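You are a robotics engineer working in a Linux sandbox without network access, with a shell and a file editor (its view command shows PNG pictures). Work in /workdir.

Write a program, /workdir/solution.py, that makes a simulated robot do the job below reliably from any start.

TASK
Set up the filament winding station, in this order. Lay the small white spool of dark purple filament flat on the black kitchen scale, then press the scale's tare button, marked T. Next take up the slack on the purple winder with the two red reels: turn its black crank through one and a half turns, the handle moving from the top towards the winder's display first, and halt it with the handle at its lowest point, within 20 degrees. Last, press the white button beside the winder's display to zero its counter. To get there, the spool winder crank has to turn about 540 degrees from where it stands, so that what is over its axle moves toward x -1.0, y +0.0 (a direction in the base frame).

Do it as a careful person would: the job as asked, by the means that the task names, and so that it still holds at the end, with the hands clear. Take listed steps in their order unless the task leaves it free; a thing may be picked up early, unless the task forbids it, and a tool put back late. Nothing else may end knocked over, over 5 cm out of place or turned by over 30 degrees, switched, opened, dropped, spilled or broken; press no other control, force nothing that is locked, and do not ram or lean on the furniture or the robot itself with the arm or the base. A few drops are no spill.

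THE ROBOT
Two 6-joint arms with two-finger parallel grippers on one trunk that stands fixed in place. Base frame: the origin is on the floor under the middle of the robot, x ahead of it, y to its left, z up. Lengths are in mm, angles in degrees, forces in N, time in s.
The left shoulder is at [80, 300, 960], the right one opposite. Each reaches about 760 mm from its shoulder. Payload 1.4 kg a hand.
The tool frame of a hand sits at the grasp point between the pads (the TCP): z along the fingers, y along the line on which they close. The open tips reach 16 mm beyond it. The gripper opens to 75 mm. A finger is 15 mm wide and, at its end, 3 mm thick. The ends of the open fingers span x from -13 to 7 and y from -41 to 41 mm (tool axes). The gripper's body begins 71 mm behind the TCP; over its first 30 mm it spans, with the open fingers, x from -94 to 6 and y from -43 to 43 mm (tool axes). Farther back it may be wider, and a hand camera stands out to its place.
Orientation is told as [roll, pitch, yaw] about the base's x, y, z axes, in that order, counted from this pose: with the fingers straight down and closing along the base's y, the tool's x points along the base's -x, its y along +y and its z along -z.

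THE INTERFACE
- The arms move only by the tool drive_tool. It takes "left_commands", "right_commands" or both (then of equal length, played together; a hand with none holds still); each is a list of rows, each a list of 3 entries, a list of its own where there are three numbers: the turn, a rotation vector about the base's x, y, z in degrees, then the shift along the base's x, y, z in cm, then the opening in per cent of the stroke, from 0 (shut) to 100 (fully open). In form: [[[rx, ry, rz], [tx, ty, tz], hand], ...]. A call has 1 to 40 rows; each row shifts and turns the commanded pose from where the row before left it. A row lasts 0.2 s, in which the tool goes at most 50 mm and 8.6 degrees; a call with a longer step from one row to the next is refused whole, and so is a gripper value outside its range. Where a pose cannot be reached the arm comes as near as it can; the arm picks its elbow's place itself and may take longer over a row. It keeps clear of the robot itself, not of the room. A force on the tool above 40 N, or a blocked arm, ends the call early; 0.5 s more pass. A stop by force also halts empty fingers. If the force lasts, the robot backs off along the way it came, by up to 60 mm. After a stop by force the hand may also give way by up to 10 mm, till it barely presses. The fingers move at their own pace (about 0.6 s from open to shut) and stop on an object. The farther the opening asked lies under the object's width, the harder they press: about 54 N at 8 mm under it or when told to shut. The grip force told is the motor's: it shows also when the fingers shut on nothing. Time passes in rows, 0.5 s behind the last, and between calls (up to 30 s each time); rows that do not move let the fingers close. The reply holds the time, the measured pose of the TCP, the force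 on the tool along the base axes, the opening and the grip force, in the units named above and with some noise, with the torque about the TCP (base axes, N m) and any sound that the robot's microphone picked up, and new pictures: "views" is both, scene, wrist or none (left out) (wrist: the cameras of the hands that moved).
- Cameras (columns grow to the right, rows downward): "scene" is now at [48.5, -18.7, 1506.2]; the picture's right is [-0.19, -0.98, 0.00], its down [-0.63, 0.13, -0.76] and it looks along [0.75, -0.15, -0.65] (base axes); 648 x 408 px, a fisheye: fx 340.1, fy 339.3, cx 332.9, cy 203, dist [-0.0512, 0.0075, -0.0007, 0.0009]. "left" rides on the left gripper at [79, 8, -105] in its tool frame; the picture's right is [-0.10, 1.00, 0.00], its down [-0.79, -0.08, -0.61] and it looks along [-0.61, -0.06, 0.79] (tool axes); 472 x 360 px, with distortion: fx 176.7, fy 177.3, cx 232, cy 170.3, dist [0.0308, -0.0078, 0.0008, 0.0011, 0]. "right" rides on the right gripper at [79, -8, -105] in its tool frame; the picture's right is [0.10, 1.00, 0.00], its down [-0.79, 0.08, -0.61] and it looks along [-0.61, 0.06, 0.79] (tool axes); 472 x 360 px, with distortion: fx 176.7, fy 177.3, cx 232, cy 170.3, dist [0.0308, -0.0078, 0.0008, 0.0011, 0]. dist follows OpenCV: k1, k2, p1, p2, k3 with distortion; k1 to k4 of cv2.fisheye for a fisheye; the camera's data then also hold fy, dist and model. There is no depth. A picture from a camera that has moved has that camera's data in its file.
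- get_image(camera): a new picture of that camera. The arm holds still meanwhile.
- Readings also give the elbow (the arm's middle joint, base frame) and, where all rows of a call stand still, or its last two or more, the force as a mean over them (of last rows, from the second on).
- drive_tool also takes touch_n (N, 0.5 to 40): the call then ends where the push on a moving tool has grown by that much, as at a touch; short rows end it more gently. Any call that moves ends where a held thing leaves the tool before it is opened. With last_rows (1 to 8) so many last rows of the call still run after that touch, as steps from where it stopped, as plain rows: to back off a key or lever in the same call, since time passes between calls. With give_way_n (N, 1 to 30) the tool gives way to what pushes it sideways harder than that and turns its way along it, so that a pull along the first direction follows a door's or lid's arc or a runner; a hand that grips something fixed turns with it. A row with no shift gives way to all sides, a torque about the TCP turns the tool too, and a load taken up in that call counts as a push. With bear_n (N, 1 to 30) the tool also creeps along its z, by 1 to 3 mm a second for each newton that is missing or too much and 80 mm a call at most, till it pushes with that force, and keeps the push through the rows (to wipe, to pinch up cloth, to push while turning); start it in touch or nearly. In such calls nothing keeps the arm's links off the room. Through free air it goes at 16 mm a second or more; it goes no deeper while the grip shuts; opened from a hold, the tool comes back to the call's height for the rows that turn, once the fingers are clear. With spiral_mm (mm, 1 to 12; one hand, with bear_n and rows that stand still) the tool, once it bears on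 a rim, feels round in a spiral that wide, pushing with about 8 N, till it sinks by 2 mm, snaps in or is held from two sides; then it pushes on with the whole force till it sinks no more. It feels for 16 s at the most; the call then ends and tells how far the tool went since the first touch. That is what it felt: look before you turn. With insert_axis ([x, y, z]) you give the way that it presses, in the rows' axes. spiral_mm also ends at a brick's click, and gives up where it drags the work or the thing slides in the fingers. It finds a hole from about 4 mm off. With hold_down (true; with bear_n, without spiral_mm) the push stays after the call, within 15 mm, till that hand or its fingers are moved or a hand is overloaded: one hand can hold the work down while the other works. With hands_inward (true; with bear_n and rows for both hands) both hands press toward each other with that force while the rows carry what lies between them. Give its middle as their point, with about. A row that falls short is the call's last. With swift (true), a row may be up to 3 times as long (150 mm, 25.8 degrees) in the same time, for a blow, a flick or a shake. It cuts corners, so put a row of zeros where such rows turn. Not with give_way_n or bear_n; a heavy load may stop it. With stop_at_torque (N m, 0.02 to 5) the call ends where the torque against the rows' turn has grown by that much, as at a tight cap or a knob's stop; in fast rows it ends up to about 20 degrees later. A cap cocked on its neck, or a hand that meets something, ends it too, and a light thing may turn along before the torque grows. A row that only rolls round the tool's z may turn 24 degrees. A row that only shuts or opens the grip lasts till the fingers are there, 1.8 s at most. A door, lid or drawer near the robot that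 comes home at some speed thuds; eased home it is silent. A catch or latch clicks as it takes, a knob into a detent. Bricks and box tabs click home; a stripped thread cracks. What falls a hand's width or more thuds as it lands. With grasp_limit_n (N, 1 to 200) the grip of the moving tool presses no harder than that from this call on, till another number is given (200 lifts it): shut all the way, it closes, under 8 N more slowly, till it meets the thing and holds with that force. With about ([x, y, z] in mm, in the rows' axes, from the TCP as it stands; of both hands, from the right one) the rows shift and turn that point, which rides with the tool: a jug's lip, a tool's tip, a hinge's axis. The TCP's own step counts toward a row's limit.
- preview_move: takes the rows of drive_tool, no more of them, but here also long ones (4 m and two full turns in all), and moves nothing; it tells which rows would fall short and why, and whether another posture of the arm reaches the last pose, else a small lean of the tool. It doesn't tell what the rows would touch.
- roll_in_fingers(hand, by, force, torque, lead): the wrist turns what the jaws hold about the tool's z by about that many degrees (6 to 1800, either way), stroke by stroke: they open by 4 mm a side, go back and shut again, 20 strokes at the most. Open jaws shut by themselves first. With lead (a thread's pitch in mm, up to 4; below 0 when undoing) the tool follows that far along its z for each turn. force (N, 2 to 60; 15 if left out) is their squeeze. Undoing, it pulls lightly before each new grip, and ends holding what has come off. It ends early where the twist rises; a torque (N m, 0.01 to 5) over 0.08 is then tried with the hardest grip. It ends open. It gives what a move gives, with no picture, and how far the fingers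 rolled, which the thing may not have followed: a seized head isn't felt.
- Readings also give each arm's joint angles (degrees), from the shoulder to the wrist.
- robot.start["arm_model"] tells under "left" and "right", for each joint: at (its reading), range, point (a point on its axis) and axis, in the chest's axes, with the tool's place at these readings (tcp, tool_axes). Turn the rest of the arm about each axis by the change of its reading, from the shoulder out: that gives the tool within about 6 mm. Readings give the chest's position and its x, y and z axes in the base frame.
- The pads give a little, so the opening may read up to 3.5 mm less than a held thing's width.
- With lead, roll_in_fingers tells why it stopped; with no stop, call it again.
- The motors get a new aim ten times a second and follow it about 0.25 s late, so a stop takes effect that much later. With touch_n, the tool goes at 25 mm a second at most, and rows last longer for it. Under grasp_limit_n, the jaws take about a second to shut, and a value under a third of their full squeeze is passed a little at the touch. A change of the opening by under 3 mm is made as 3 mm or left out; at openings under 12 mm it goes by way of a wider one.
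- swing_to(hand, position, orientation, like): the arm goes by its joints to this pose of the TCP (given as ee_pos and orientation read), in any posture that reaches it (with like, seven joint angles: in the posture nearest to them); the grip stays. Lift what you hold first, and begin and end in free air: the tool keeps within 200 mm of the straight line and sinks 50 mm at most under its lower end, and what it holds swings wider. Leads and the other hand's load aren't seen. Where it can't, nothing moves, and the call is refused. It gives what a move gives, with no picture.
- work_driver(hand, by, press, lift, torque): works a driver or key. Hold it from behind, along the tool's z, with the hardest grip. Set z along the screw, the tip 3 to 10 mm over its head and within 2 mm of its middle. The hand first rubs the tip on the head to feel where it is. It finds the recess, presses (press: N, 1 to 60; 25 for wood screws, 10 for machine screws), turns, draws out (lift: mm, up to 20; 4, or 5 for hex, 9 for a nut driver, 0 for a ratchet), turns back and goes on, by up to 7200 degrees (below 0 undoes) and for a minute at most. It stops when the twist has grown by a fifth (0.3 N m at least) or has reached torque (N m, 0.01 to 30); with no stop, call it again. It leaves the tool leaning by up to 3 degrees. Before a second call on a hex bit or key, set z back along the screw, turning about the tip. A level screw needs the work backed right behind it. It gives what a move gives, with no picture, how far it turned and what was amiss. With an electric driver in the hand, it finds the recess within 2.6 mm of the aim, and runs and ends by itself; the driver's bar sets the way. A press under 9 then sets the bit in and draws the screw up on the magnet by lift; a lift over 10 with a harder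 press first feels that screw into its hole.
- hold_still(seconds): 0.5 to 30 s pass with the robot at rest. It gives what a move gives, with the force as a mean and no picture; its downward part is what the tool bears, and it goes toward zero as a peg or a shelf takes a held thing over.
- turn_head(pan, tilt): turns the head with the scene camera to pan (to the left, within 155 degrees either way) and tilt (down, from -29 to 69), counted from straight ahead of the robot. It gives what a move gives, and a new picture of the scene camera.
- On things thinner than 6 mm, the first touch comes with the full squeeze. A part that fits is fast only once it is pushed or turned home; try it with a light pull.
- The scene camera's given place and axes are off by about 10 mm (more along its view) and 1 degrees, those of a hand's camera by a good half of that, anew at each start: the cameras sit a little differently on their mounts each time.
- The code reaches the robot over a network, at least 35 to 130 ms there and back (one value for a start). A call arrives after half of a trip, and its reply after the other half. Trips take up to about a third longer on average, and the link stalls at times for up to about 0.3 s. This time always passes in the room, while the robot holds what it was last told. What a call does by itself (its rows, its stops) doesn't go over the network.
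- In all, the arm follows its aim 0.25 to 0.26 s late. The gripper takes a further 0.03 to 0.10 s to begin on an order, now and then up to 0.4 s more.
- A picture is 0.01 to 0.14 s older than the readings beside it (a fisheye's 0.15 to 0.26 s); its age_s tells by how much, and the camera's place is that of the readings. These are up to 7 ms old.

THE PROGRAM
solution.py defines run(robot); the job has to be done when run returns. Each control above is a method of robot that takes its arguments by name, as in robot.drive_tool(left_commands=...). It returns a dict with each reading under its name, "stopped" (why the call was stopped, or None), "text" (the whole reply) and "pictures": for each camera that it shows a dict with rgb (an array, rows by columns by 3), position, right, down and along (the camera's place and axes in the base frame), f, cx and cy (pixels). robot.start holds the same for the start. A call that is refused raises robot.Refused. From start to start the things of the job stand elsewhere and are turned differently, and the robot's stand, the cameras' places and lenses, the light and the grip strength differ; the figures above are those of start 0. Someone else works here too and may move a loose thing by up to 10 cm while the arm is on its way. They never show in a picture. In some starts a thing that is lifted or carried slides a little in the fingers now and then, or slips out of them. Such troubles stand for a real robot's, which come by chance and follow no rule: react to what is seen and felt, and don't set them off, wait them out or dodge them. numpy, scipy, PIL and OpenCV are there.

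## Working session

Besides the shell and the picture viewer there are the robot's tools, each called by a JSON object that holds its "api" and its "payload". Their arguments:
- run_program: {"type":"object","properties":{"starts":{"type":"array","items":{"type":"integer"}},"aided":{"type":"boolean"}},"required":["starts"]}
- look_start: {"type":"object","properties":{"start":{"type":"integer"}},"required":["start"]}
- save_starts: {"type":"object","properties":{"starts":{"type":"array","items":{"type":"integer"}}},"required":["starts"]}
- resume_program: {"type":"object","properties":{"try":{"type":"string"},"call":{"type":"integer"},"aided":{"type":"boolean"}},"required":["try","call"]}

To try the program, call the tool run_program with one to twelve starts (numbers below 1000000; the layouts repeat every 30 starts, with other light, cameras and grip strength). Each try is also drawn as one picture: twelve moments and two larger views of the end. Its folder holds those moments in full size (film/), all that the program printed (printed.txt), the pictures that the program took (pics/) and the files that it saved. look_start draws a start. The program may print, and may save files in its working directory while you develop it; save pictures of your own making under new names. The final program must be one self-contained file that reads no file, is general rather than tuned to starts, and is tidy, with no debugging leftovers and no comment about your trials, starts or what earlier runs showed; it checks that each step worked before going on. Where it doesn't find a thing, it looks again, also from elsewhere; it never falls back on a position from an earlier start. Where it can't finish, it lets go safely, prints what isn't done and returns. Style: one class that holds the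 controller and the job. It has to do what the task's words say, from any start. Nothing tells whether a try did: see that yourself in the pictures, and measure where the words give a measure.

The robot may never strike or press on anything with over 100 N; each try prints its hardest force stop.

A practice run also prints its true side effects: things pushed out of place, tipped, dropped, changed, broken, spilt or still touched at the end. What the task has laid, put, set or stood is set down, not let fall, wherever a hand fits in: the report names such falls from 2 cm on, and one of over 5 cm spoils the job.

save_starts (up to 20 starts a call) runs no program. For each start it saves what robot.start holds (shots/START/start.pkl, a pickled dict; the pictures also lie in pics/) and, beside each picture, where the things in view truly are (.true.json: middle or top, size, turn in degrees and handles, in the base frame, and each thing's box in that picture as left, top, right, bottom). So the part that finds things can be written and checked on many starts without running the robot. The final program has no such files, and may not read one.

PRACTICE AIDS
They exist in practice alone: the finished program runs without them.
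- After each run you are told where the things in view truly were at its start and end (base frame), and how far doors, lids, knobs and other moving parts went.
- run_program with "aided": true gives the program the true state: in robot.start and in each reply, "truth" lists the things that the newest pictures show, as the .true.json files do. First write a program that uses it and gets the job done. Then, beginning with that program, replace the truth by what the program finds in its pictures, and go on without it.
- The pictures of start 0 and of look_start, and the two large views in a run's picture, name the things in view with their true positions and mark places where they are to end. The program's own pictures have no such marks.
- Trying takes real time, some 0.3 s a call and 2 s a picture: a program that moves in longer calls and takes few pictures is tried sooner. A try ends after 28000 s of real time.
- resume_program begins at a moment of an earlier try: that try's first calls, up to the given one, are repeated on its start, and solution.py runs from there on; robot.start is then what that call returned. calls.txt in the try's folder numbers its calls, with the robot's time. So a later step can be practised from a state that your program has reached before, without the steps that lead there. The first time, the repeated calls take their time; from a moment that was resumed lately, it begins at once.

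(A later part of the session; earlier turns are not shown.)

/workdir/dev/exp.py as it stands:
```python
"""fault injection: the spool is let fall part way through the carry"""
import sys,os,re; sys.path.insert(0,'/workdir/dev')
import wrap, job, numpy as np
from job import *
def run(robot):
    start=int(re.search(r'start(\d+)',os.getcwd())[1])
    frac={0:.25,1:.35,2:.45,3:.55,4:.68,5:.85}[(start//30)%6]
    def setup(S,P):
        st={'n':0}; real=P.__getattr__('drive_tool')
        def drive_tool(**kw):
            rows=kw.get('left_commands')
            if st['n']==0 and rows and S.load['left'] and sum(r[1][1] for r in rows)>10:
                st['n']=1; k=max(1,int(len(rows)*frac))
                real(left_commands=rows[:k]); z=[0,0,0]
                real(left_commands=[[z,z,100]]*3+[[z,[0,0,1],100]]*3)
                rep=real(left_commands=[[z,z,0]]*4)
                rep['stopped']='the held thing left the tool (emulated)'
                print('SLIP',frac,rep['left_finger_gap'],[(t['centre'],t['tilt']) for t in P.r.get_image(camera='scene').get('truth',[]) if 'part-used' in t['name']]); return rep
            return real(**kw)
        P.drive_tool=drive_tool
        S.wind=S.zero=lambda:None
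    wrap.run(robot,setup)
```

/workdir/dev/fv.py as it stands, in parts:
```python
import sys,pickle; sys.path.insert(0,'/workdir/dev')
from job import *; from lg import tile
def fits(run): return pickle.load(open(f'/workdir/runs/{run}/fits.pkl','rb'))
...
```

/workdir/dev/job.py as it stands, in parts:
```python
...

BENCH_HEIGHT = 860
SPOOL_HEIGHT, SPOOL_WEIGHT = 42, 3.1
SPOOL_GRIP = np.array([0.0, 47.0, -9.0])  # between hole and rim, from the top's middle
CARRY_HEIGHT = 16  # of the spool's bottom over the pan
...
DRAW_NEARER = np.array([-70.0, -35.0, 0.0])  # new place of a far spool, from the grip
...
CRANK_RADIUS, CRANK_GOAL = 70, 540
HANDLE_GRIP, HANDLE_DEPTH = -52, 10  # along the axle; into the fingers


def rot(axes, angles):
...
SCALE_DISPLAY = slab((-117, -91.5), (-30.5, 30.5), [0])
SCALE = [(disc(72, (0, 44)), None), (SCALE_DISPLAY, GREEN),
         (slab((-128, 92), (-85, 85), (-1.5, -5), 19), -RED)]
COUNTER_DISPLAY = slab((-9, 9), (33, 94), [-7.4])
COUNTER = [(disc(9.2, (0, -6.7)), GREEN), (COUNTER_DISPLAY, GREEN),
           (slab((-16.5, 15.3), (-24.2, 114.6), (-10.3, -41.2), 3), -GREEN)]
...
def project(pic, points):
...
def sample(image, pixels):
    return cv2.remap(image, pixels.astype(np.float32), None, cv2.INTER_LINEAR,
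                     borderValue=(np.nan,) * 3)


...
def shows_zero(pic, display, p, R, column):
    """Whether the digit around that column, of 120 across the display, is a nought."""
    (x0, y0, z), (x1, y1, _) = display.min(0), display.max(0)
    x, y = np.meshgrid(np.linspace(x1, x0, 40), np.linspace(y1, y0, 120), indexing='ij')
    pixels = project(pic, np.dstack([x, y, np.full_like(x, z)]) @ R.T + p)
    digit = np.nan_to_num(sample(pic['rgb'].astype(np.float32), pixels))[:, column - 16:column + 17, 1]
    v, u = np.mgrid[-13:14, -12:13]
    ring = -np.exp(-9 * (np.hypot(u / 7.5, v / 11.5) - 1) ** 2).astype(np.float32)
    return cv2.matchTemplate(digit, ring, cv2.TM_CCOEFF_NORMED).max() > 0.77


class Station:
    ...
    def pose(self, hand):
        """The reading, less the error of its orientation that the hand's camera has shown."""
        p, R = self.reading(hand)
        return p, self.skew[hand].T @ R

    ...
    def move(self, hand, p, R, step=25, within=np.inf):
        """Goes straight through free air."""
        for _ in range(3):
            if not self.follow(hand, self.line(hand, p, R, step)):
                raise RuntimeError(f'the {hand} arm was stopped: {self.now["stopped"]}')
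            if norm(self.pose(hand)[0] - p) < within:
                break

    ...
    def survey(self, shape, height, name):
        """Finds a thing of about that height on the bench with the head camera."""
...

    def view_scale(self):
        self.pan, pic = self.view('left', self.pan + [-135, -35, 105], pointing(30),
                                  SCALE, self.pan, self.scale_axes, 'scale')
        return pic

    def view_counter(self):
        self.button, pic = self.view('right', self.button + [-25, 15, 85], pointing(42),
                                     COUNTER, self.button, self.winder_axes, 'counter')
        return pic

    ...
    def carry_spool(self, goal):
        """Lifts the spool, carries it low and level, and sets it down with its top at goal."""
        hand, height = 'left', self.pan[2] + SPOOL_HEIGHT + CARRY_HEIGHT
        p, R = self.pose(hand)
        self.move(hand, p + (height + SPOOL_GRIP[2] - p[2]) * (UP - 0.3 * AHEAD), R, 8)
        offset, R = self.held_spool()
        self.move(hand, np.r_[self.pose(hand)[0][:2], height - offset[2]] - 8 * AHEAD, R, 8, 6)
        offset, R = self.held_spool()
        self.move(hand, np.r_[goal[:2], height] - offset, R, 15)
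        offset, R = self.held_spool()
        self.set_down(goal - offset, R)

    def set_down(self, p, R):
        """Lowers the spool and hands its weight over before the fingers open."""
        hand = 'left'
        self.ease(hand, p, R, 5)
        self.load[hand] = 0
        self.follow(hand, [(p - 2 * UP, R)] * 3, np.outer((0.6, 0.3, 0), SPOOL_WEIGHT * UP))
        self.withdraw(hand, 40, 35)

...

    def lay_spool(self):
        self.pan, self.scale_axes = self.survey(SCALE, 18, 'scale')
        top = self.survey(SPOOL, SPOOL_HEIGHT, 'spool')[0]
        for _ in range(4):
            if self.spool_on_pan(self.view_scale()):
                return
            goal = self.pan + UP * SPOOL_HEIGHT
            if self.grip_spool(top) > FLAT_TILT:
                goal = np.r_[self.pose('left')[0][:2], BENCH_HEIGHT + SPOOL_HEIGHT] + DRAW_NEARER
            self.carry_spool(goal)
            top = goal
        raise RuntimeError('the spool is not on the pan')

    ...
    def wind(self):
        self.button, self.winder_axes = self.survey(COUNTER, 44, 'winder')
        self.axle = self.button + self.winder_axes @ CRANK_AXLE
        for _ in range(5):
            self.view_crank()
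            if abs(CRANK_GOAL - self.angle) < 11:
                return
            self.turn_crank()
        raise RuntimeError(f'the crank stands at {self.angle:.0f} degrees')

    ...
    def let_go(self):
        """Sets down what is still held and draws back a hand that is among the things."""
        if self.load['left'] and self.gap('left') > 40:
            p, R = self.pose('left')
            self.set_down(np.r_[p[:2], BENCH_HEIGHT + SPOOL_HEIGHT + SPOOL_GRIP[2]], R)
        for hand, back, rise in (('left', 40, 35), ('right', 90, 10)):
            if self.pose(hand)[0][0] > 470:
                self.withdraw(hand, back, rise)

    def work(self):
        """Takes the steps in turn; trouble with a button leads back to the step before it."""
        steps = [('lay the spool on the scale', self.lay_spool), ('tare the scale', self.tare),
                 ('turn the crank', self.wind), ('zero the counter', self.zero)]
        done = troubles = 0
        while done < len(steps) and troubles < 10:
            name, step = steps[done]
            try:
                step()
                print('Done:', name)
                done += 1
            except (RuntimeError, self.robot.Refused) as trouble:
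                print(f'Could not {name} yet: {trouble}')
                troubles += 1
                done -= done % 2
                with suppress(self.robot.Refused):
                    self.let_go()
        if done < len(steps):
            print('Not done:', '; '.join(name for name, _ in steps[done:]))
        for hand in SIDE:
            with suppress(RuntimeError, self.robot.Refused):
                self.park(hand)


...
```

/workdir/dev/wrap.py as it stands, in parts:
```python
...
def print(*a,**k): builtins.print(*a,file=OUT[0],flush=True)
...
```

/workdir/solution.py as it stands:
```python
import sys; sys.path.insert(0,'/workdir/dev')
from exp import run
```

View /workdir/v/a.png

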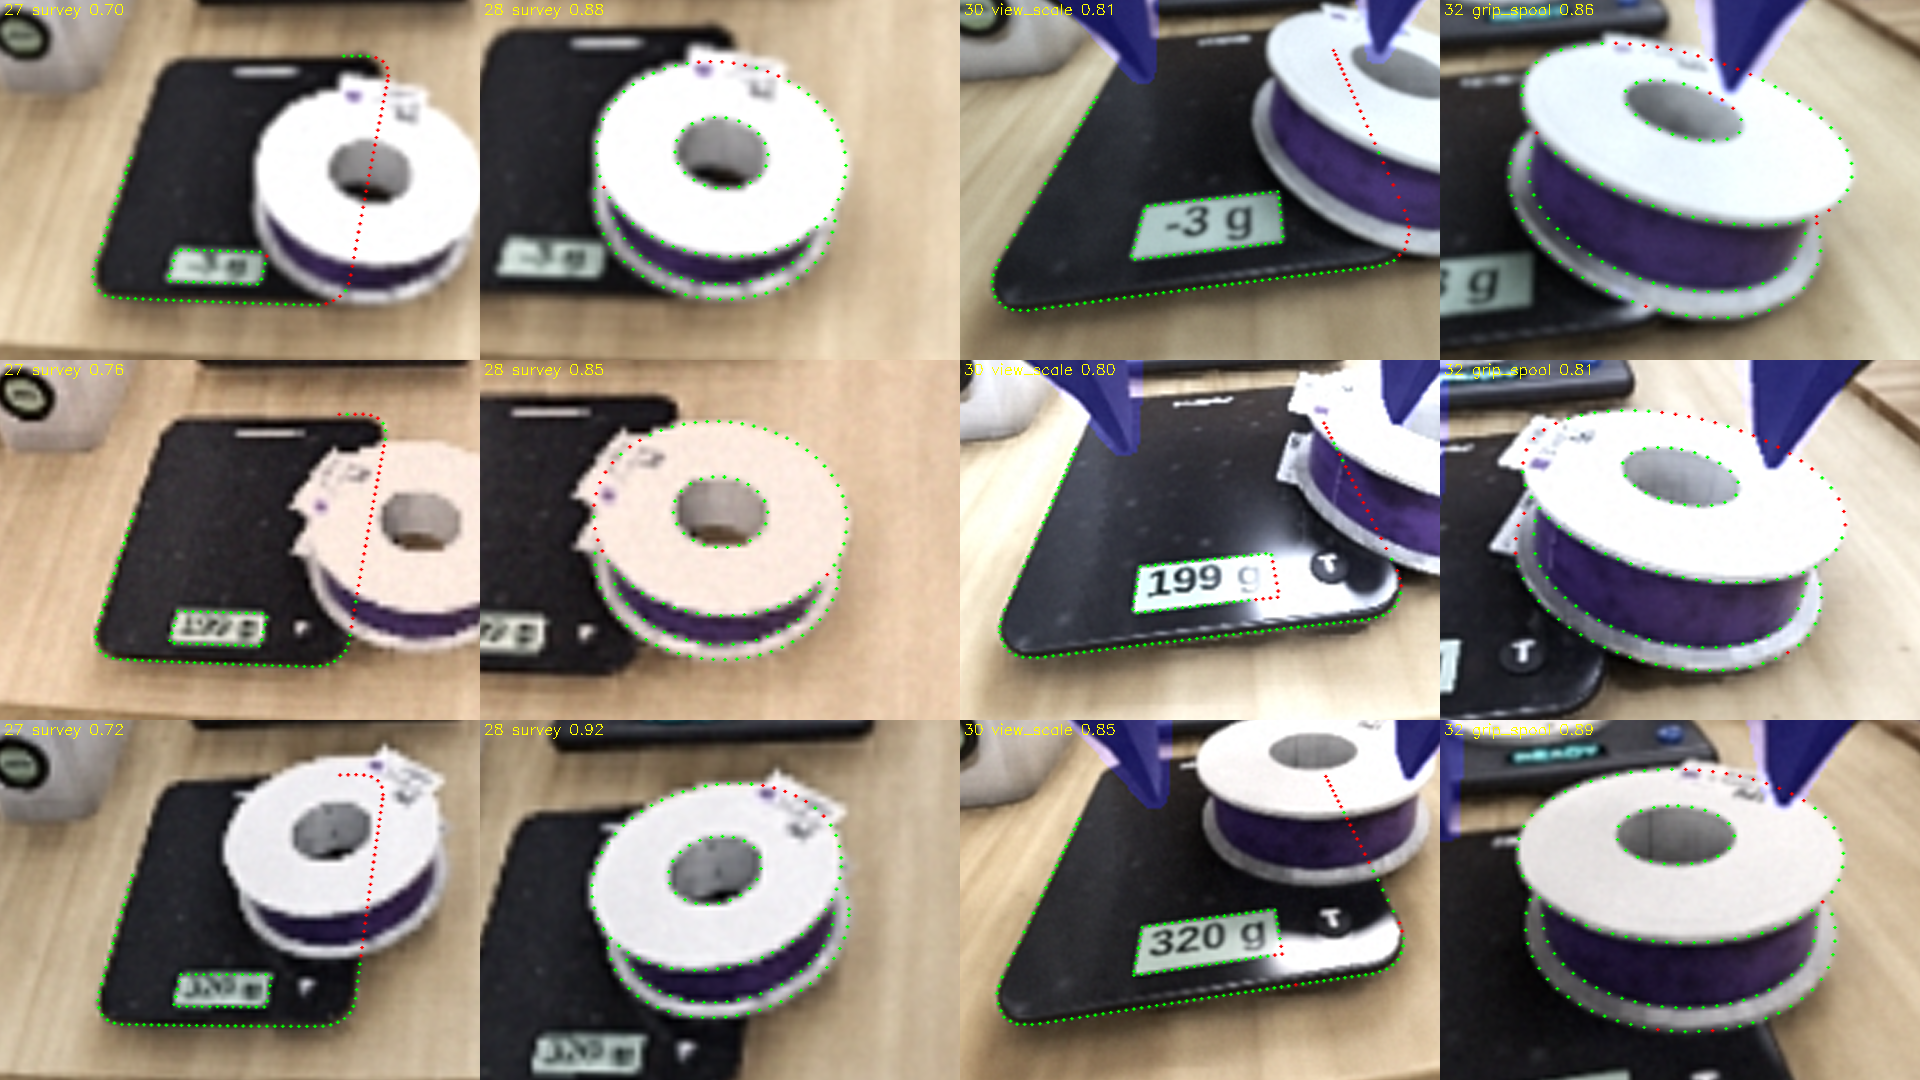

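```bash
cd /workdir; python3 - <<'E'
s=open('dev/job.py').read()
a='''        self.move(hand, np.r_[goal[:2], height] - offset, R, 15)
'''
b='''        p, over = self.pose(hand)[0], np.r_[goal[:2], height] - offset
        self.move(hand, p + (over - p) * [0.75, 0.25, 1], R, 15)  # round the tare button
        self.move(hand, over, R, 15)
'''
assert s.count(a)==1
open('dev/job.py','w').write(s.replace(a,b))
E
cat > dev/zz.py <<'E'
import sys,glob; sys.path.insert(0,'/workdir/dev')
from fv import *
def score(pic,display,p,R,column):
    (x0, y0, z), (x1, y1, _) = display.min(0), display.max(0)
    x, y = np.meshgrid(np.linspace(x1, x0, 40), np.linspace(y1, y0, 120), indexing='ij')
    im=np.nan_to_num(sample(pic['rgb'].astype(np.float32), project(pic, np.dstack([x, y, np.full_like(x, z)]) @ R.T + p)))
    v, u = np.mgrid[-13:14, -12:13]; ring = -np.exp(-9 * (np.hypot(u / 7.5, v / 11.5) - 1) ** 2).astype(np.float32)
    s=cv2.matchTemplate(im[:, column - 16:column + 17, 1], ring, cv2.TM_CCOEFF_NORMED).max()
    im=np.vstack([im.astype(np.uint8),np.zeros((14,120,3),np.uint8)]); cv2.putText(im,f'{s:.2f}',(2,52),0,.4,(255,255,0),1)
    return s,im
rows=[];sc=[]
for d in sorted(sum((glob.glob(a) for a in sys.argv[1:]),[])):
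    F=fits(d.split('/')[-1]); S=[f for f in F if f['name']=='SCALE' and 'view_scale' in f['where']][-2:]; C=[f for f in F if f['name']=='COUNTER' and 'view_counter' in f['where']]
    r=[score(f['pic'],SCALE_DISPLAY,*f['out'][:2],41) for f in S]+[score(f['pic'],COUNTER_DISPLAY,*f['out'][:2],53) for f in (C[0],C[-1])]
    sc.append([a for a,_ in r]); rows.append(np.hstack([b for _,b in r]))
print(np.min(sc,0),np.max(sc,0))
while len(rows)%2: rows.append(rows[0]*0)
h=len(rows)//2; cv2.imwrite('v/a.png',np.hstack([np.vstack(rows[:h]),np.vstack(rows[h:])])[...,::-1])
E
python3 dev/zz.py 'runs/013_*' 'runs/014_*'
```

```text
[0.25162798 0.78122324 0.55021566 0.84323895] [0.39634272 0.8789424  0.67221236 0.89373744]
```

View /workdir/v/a.png

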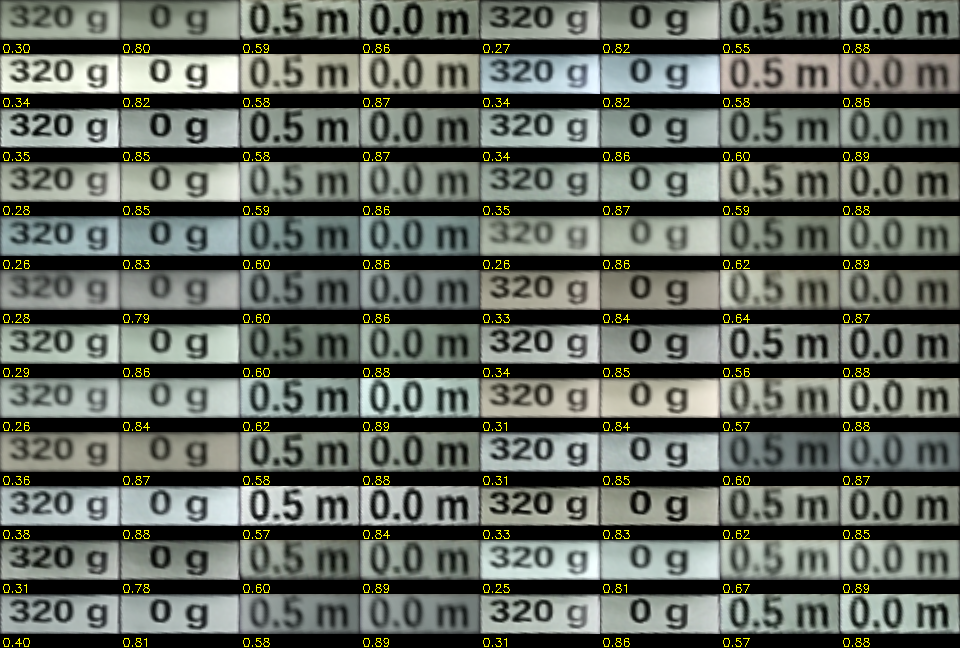

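```bash
cd /workdir; python3 - <<'E'
s=open('dev/job.py').read()
def rep(a,b):
    global s
    assert s.count(a)==1,a
    s=s.replace(a,b)
rep(".max() > 0.77",".max() > 0.74")
rep('''BENCH_HEIGHT = 860
SPOOL_HEIGHT, SPOOL_WEIGHT = 42, 3.1
''','''BENCH_HEIGHT, SCALE_HEIGHT, COUNTER_HEIGHT, SPOOL_HEIGHT = 860, 18, 44, 42
SPOOL_WEIGHT = 3.1
''')
rep("self.survey(SCALE, 18, 'scale')","self.survey(SCALE, SCALE_HEIGHT, 'scale')")
rep("self.survey(COUNTER, 44, 'winder')","self.survey(COUNTER, COUNTER_HEIGHT, 'winder')")
rep("goal = np.r_[self.pose('left')[0][:2], BENCH_HEIGHT + SPOOL_HEIGHT] + DRAW_NEARER",
    "goal = np.r_[self.pose('left')[0][:2], goal[2] - SCALE_HEIGHT] + DRAW_NEARER")
rep("self.set_down(np.r_[p[:2], BENCH_HEIGHT + SPOOL_HEIGHT + SPOOL_GRIP[2]], R)",
    "self.set_down(np.r_[p[:2], self.pan[2] - SCALE_HEIGHT + SPOOL_HEIGHT + SPOOL_GRIP[2]], R)")
rep('''        while done < len(steps) and troubles < 10:
''','''        while done < len(steps):
''')
rep('''                troubles += 1
                done -= done % 2
                with suppress(self.robot.Refused):
                    self.let_go()
        if done < len(steps):
            print('Not done:', '; '.join(name for name, _ in steps[done:]))
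''','''                with suppress(self.robot.Refused):
                    self.let_go()
                troubles += 1
                if troubles == MOST_TROUBLES:
                    print('Not done:', '; '.join(name for name, _ in steps[done:]))
                    break
                done -= done % 2
''')
rep('''HANDLE_GRIP, HANDLE_DEPTH = -52, 10  # along the axle; into the fingers
''','''HANDLE_GRIP, HANDLE_DEPTH = -52, 10  # along the axle; into the fingers
MOST_TROUBLES = 10
''')
rep('''    def lay_spool(self):
''','''    def lay_spool(self):
        """Lays the spool on the pan; one that lies far back is first set down nearer."""
''')
open('dev/job.py','w').write(s)
E
cp dev/job.py solution.py; python3 -m pyflakes solution.py 2>&1 | head; python3 - <<'E'
import ast,re
s=open('/workdir/solution.py').read(); t=ast.parse(s)
names=set()
for n in ast.walk(t):
    if isinstance(n,(ast.FunctionDef,ast.ClassDef)): names.add(n.name)
    if isinstance(n,ast.Name) and isinstance(n.ctx,ast.Store): names.add(n.id)
    if isinstance(n,ast.alias): names.add(n.asname or n.name)
print('used once:',[n for n in names if len(re.findall(r'\b'+n+r'\b',s))<2])
print('longest line',max(map(len,s.split('\n'))),'lines',s.count('\n'), 'file access:',re.findall(r'open\(|pickle|truth|imwrite',s))
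E
sed -n '/    # The job/,$p' solution.py
```

```text
python3.13: No module named pyflakes
used once: ['__init__']
longest line 106 lines 715 file access: []
    # The job

    def let_go(self):
        """Sets down what is still held and draws back a hand that is among the things."""
        if self.load['left'] and self.gap('left') > 40:
            p, R = self.pose('left')
            self.set_down(np.r_[p[:2], self.pan[2] - SCALE_HEIGHT + SPOOL_HEIGHT + SPOOL_GRIP[2]], R)
        for hand, back, rise in (('left', 40, 35), ('right', 90, 10)):
            if self.pose(hand)[0][0] > 470:
                self.withdraw(hand, back, rise)

    def work(self):
        """Takes the steps in turn; trouble with a button leads back to the step before it."""
        steps = [('lay the spool on the scale', self.lay_spool), ('tare the scale', self.tare),
                 ('turn the crank', self.wind), ('zero the counter', self.zero)]
        done = troubles = 0
        while done < len(steps):
            name, step = steps[done]
            try:
                step()
                print('Done:', name)
                done += 1
            except (RuntimeError, self.robot.Refused) as trouble:
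                print(f'Could not {name} yet: {trouble}')
                with suppress(self.robot.Refused):
                    self.let_go()
                troubles += 1
                if troubles == MOST_TROUBLES:
                    print('Not done:', '; '.join(name for name, _ in steps[done:]))
                    break
                done -= done % 2
        for hand in SIDE:
            with suppress(RuntimeError, self.robot.Refused):
                self.park(hand)


def run(robot):
    Station(robot).work()
```

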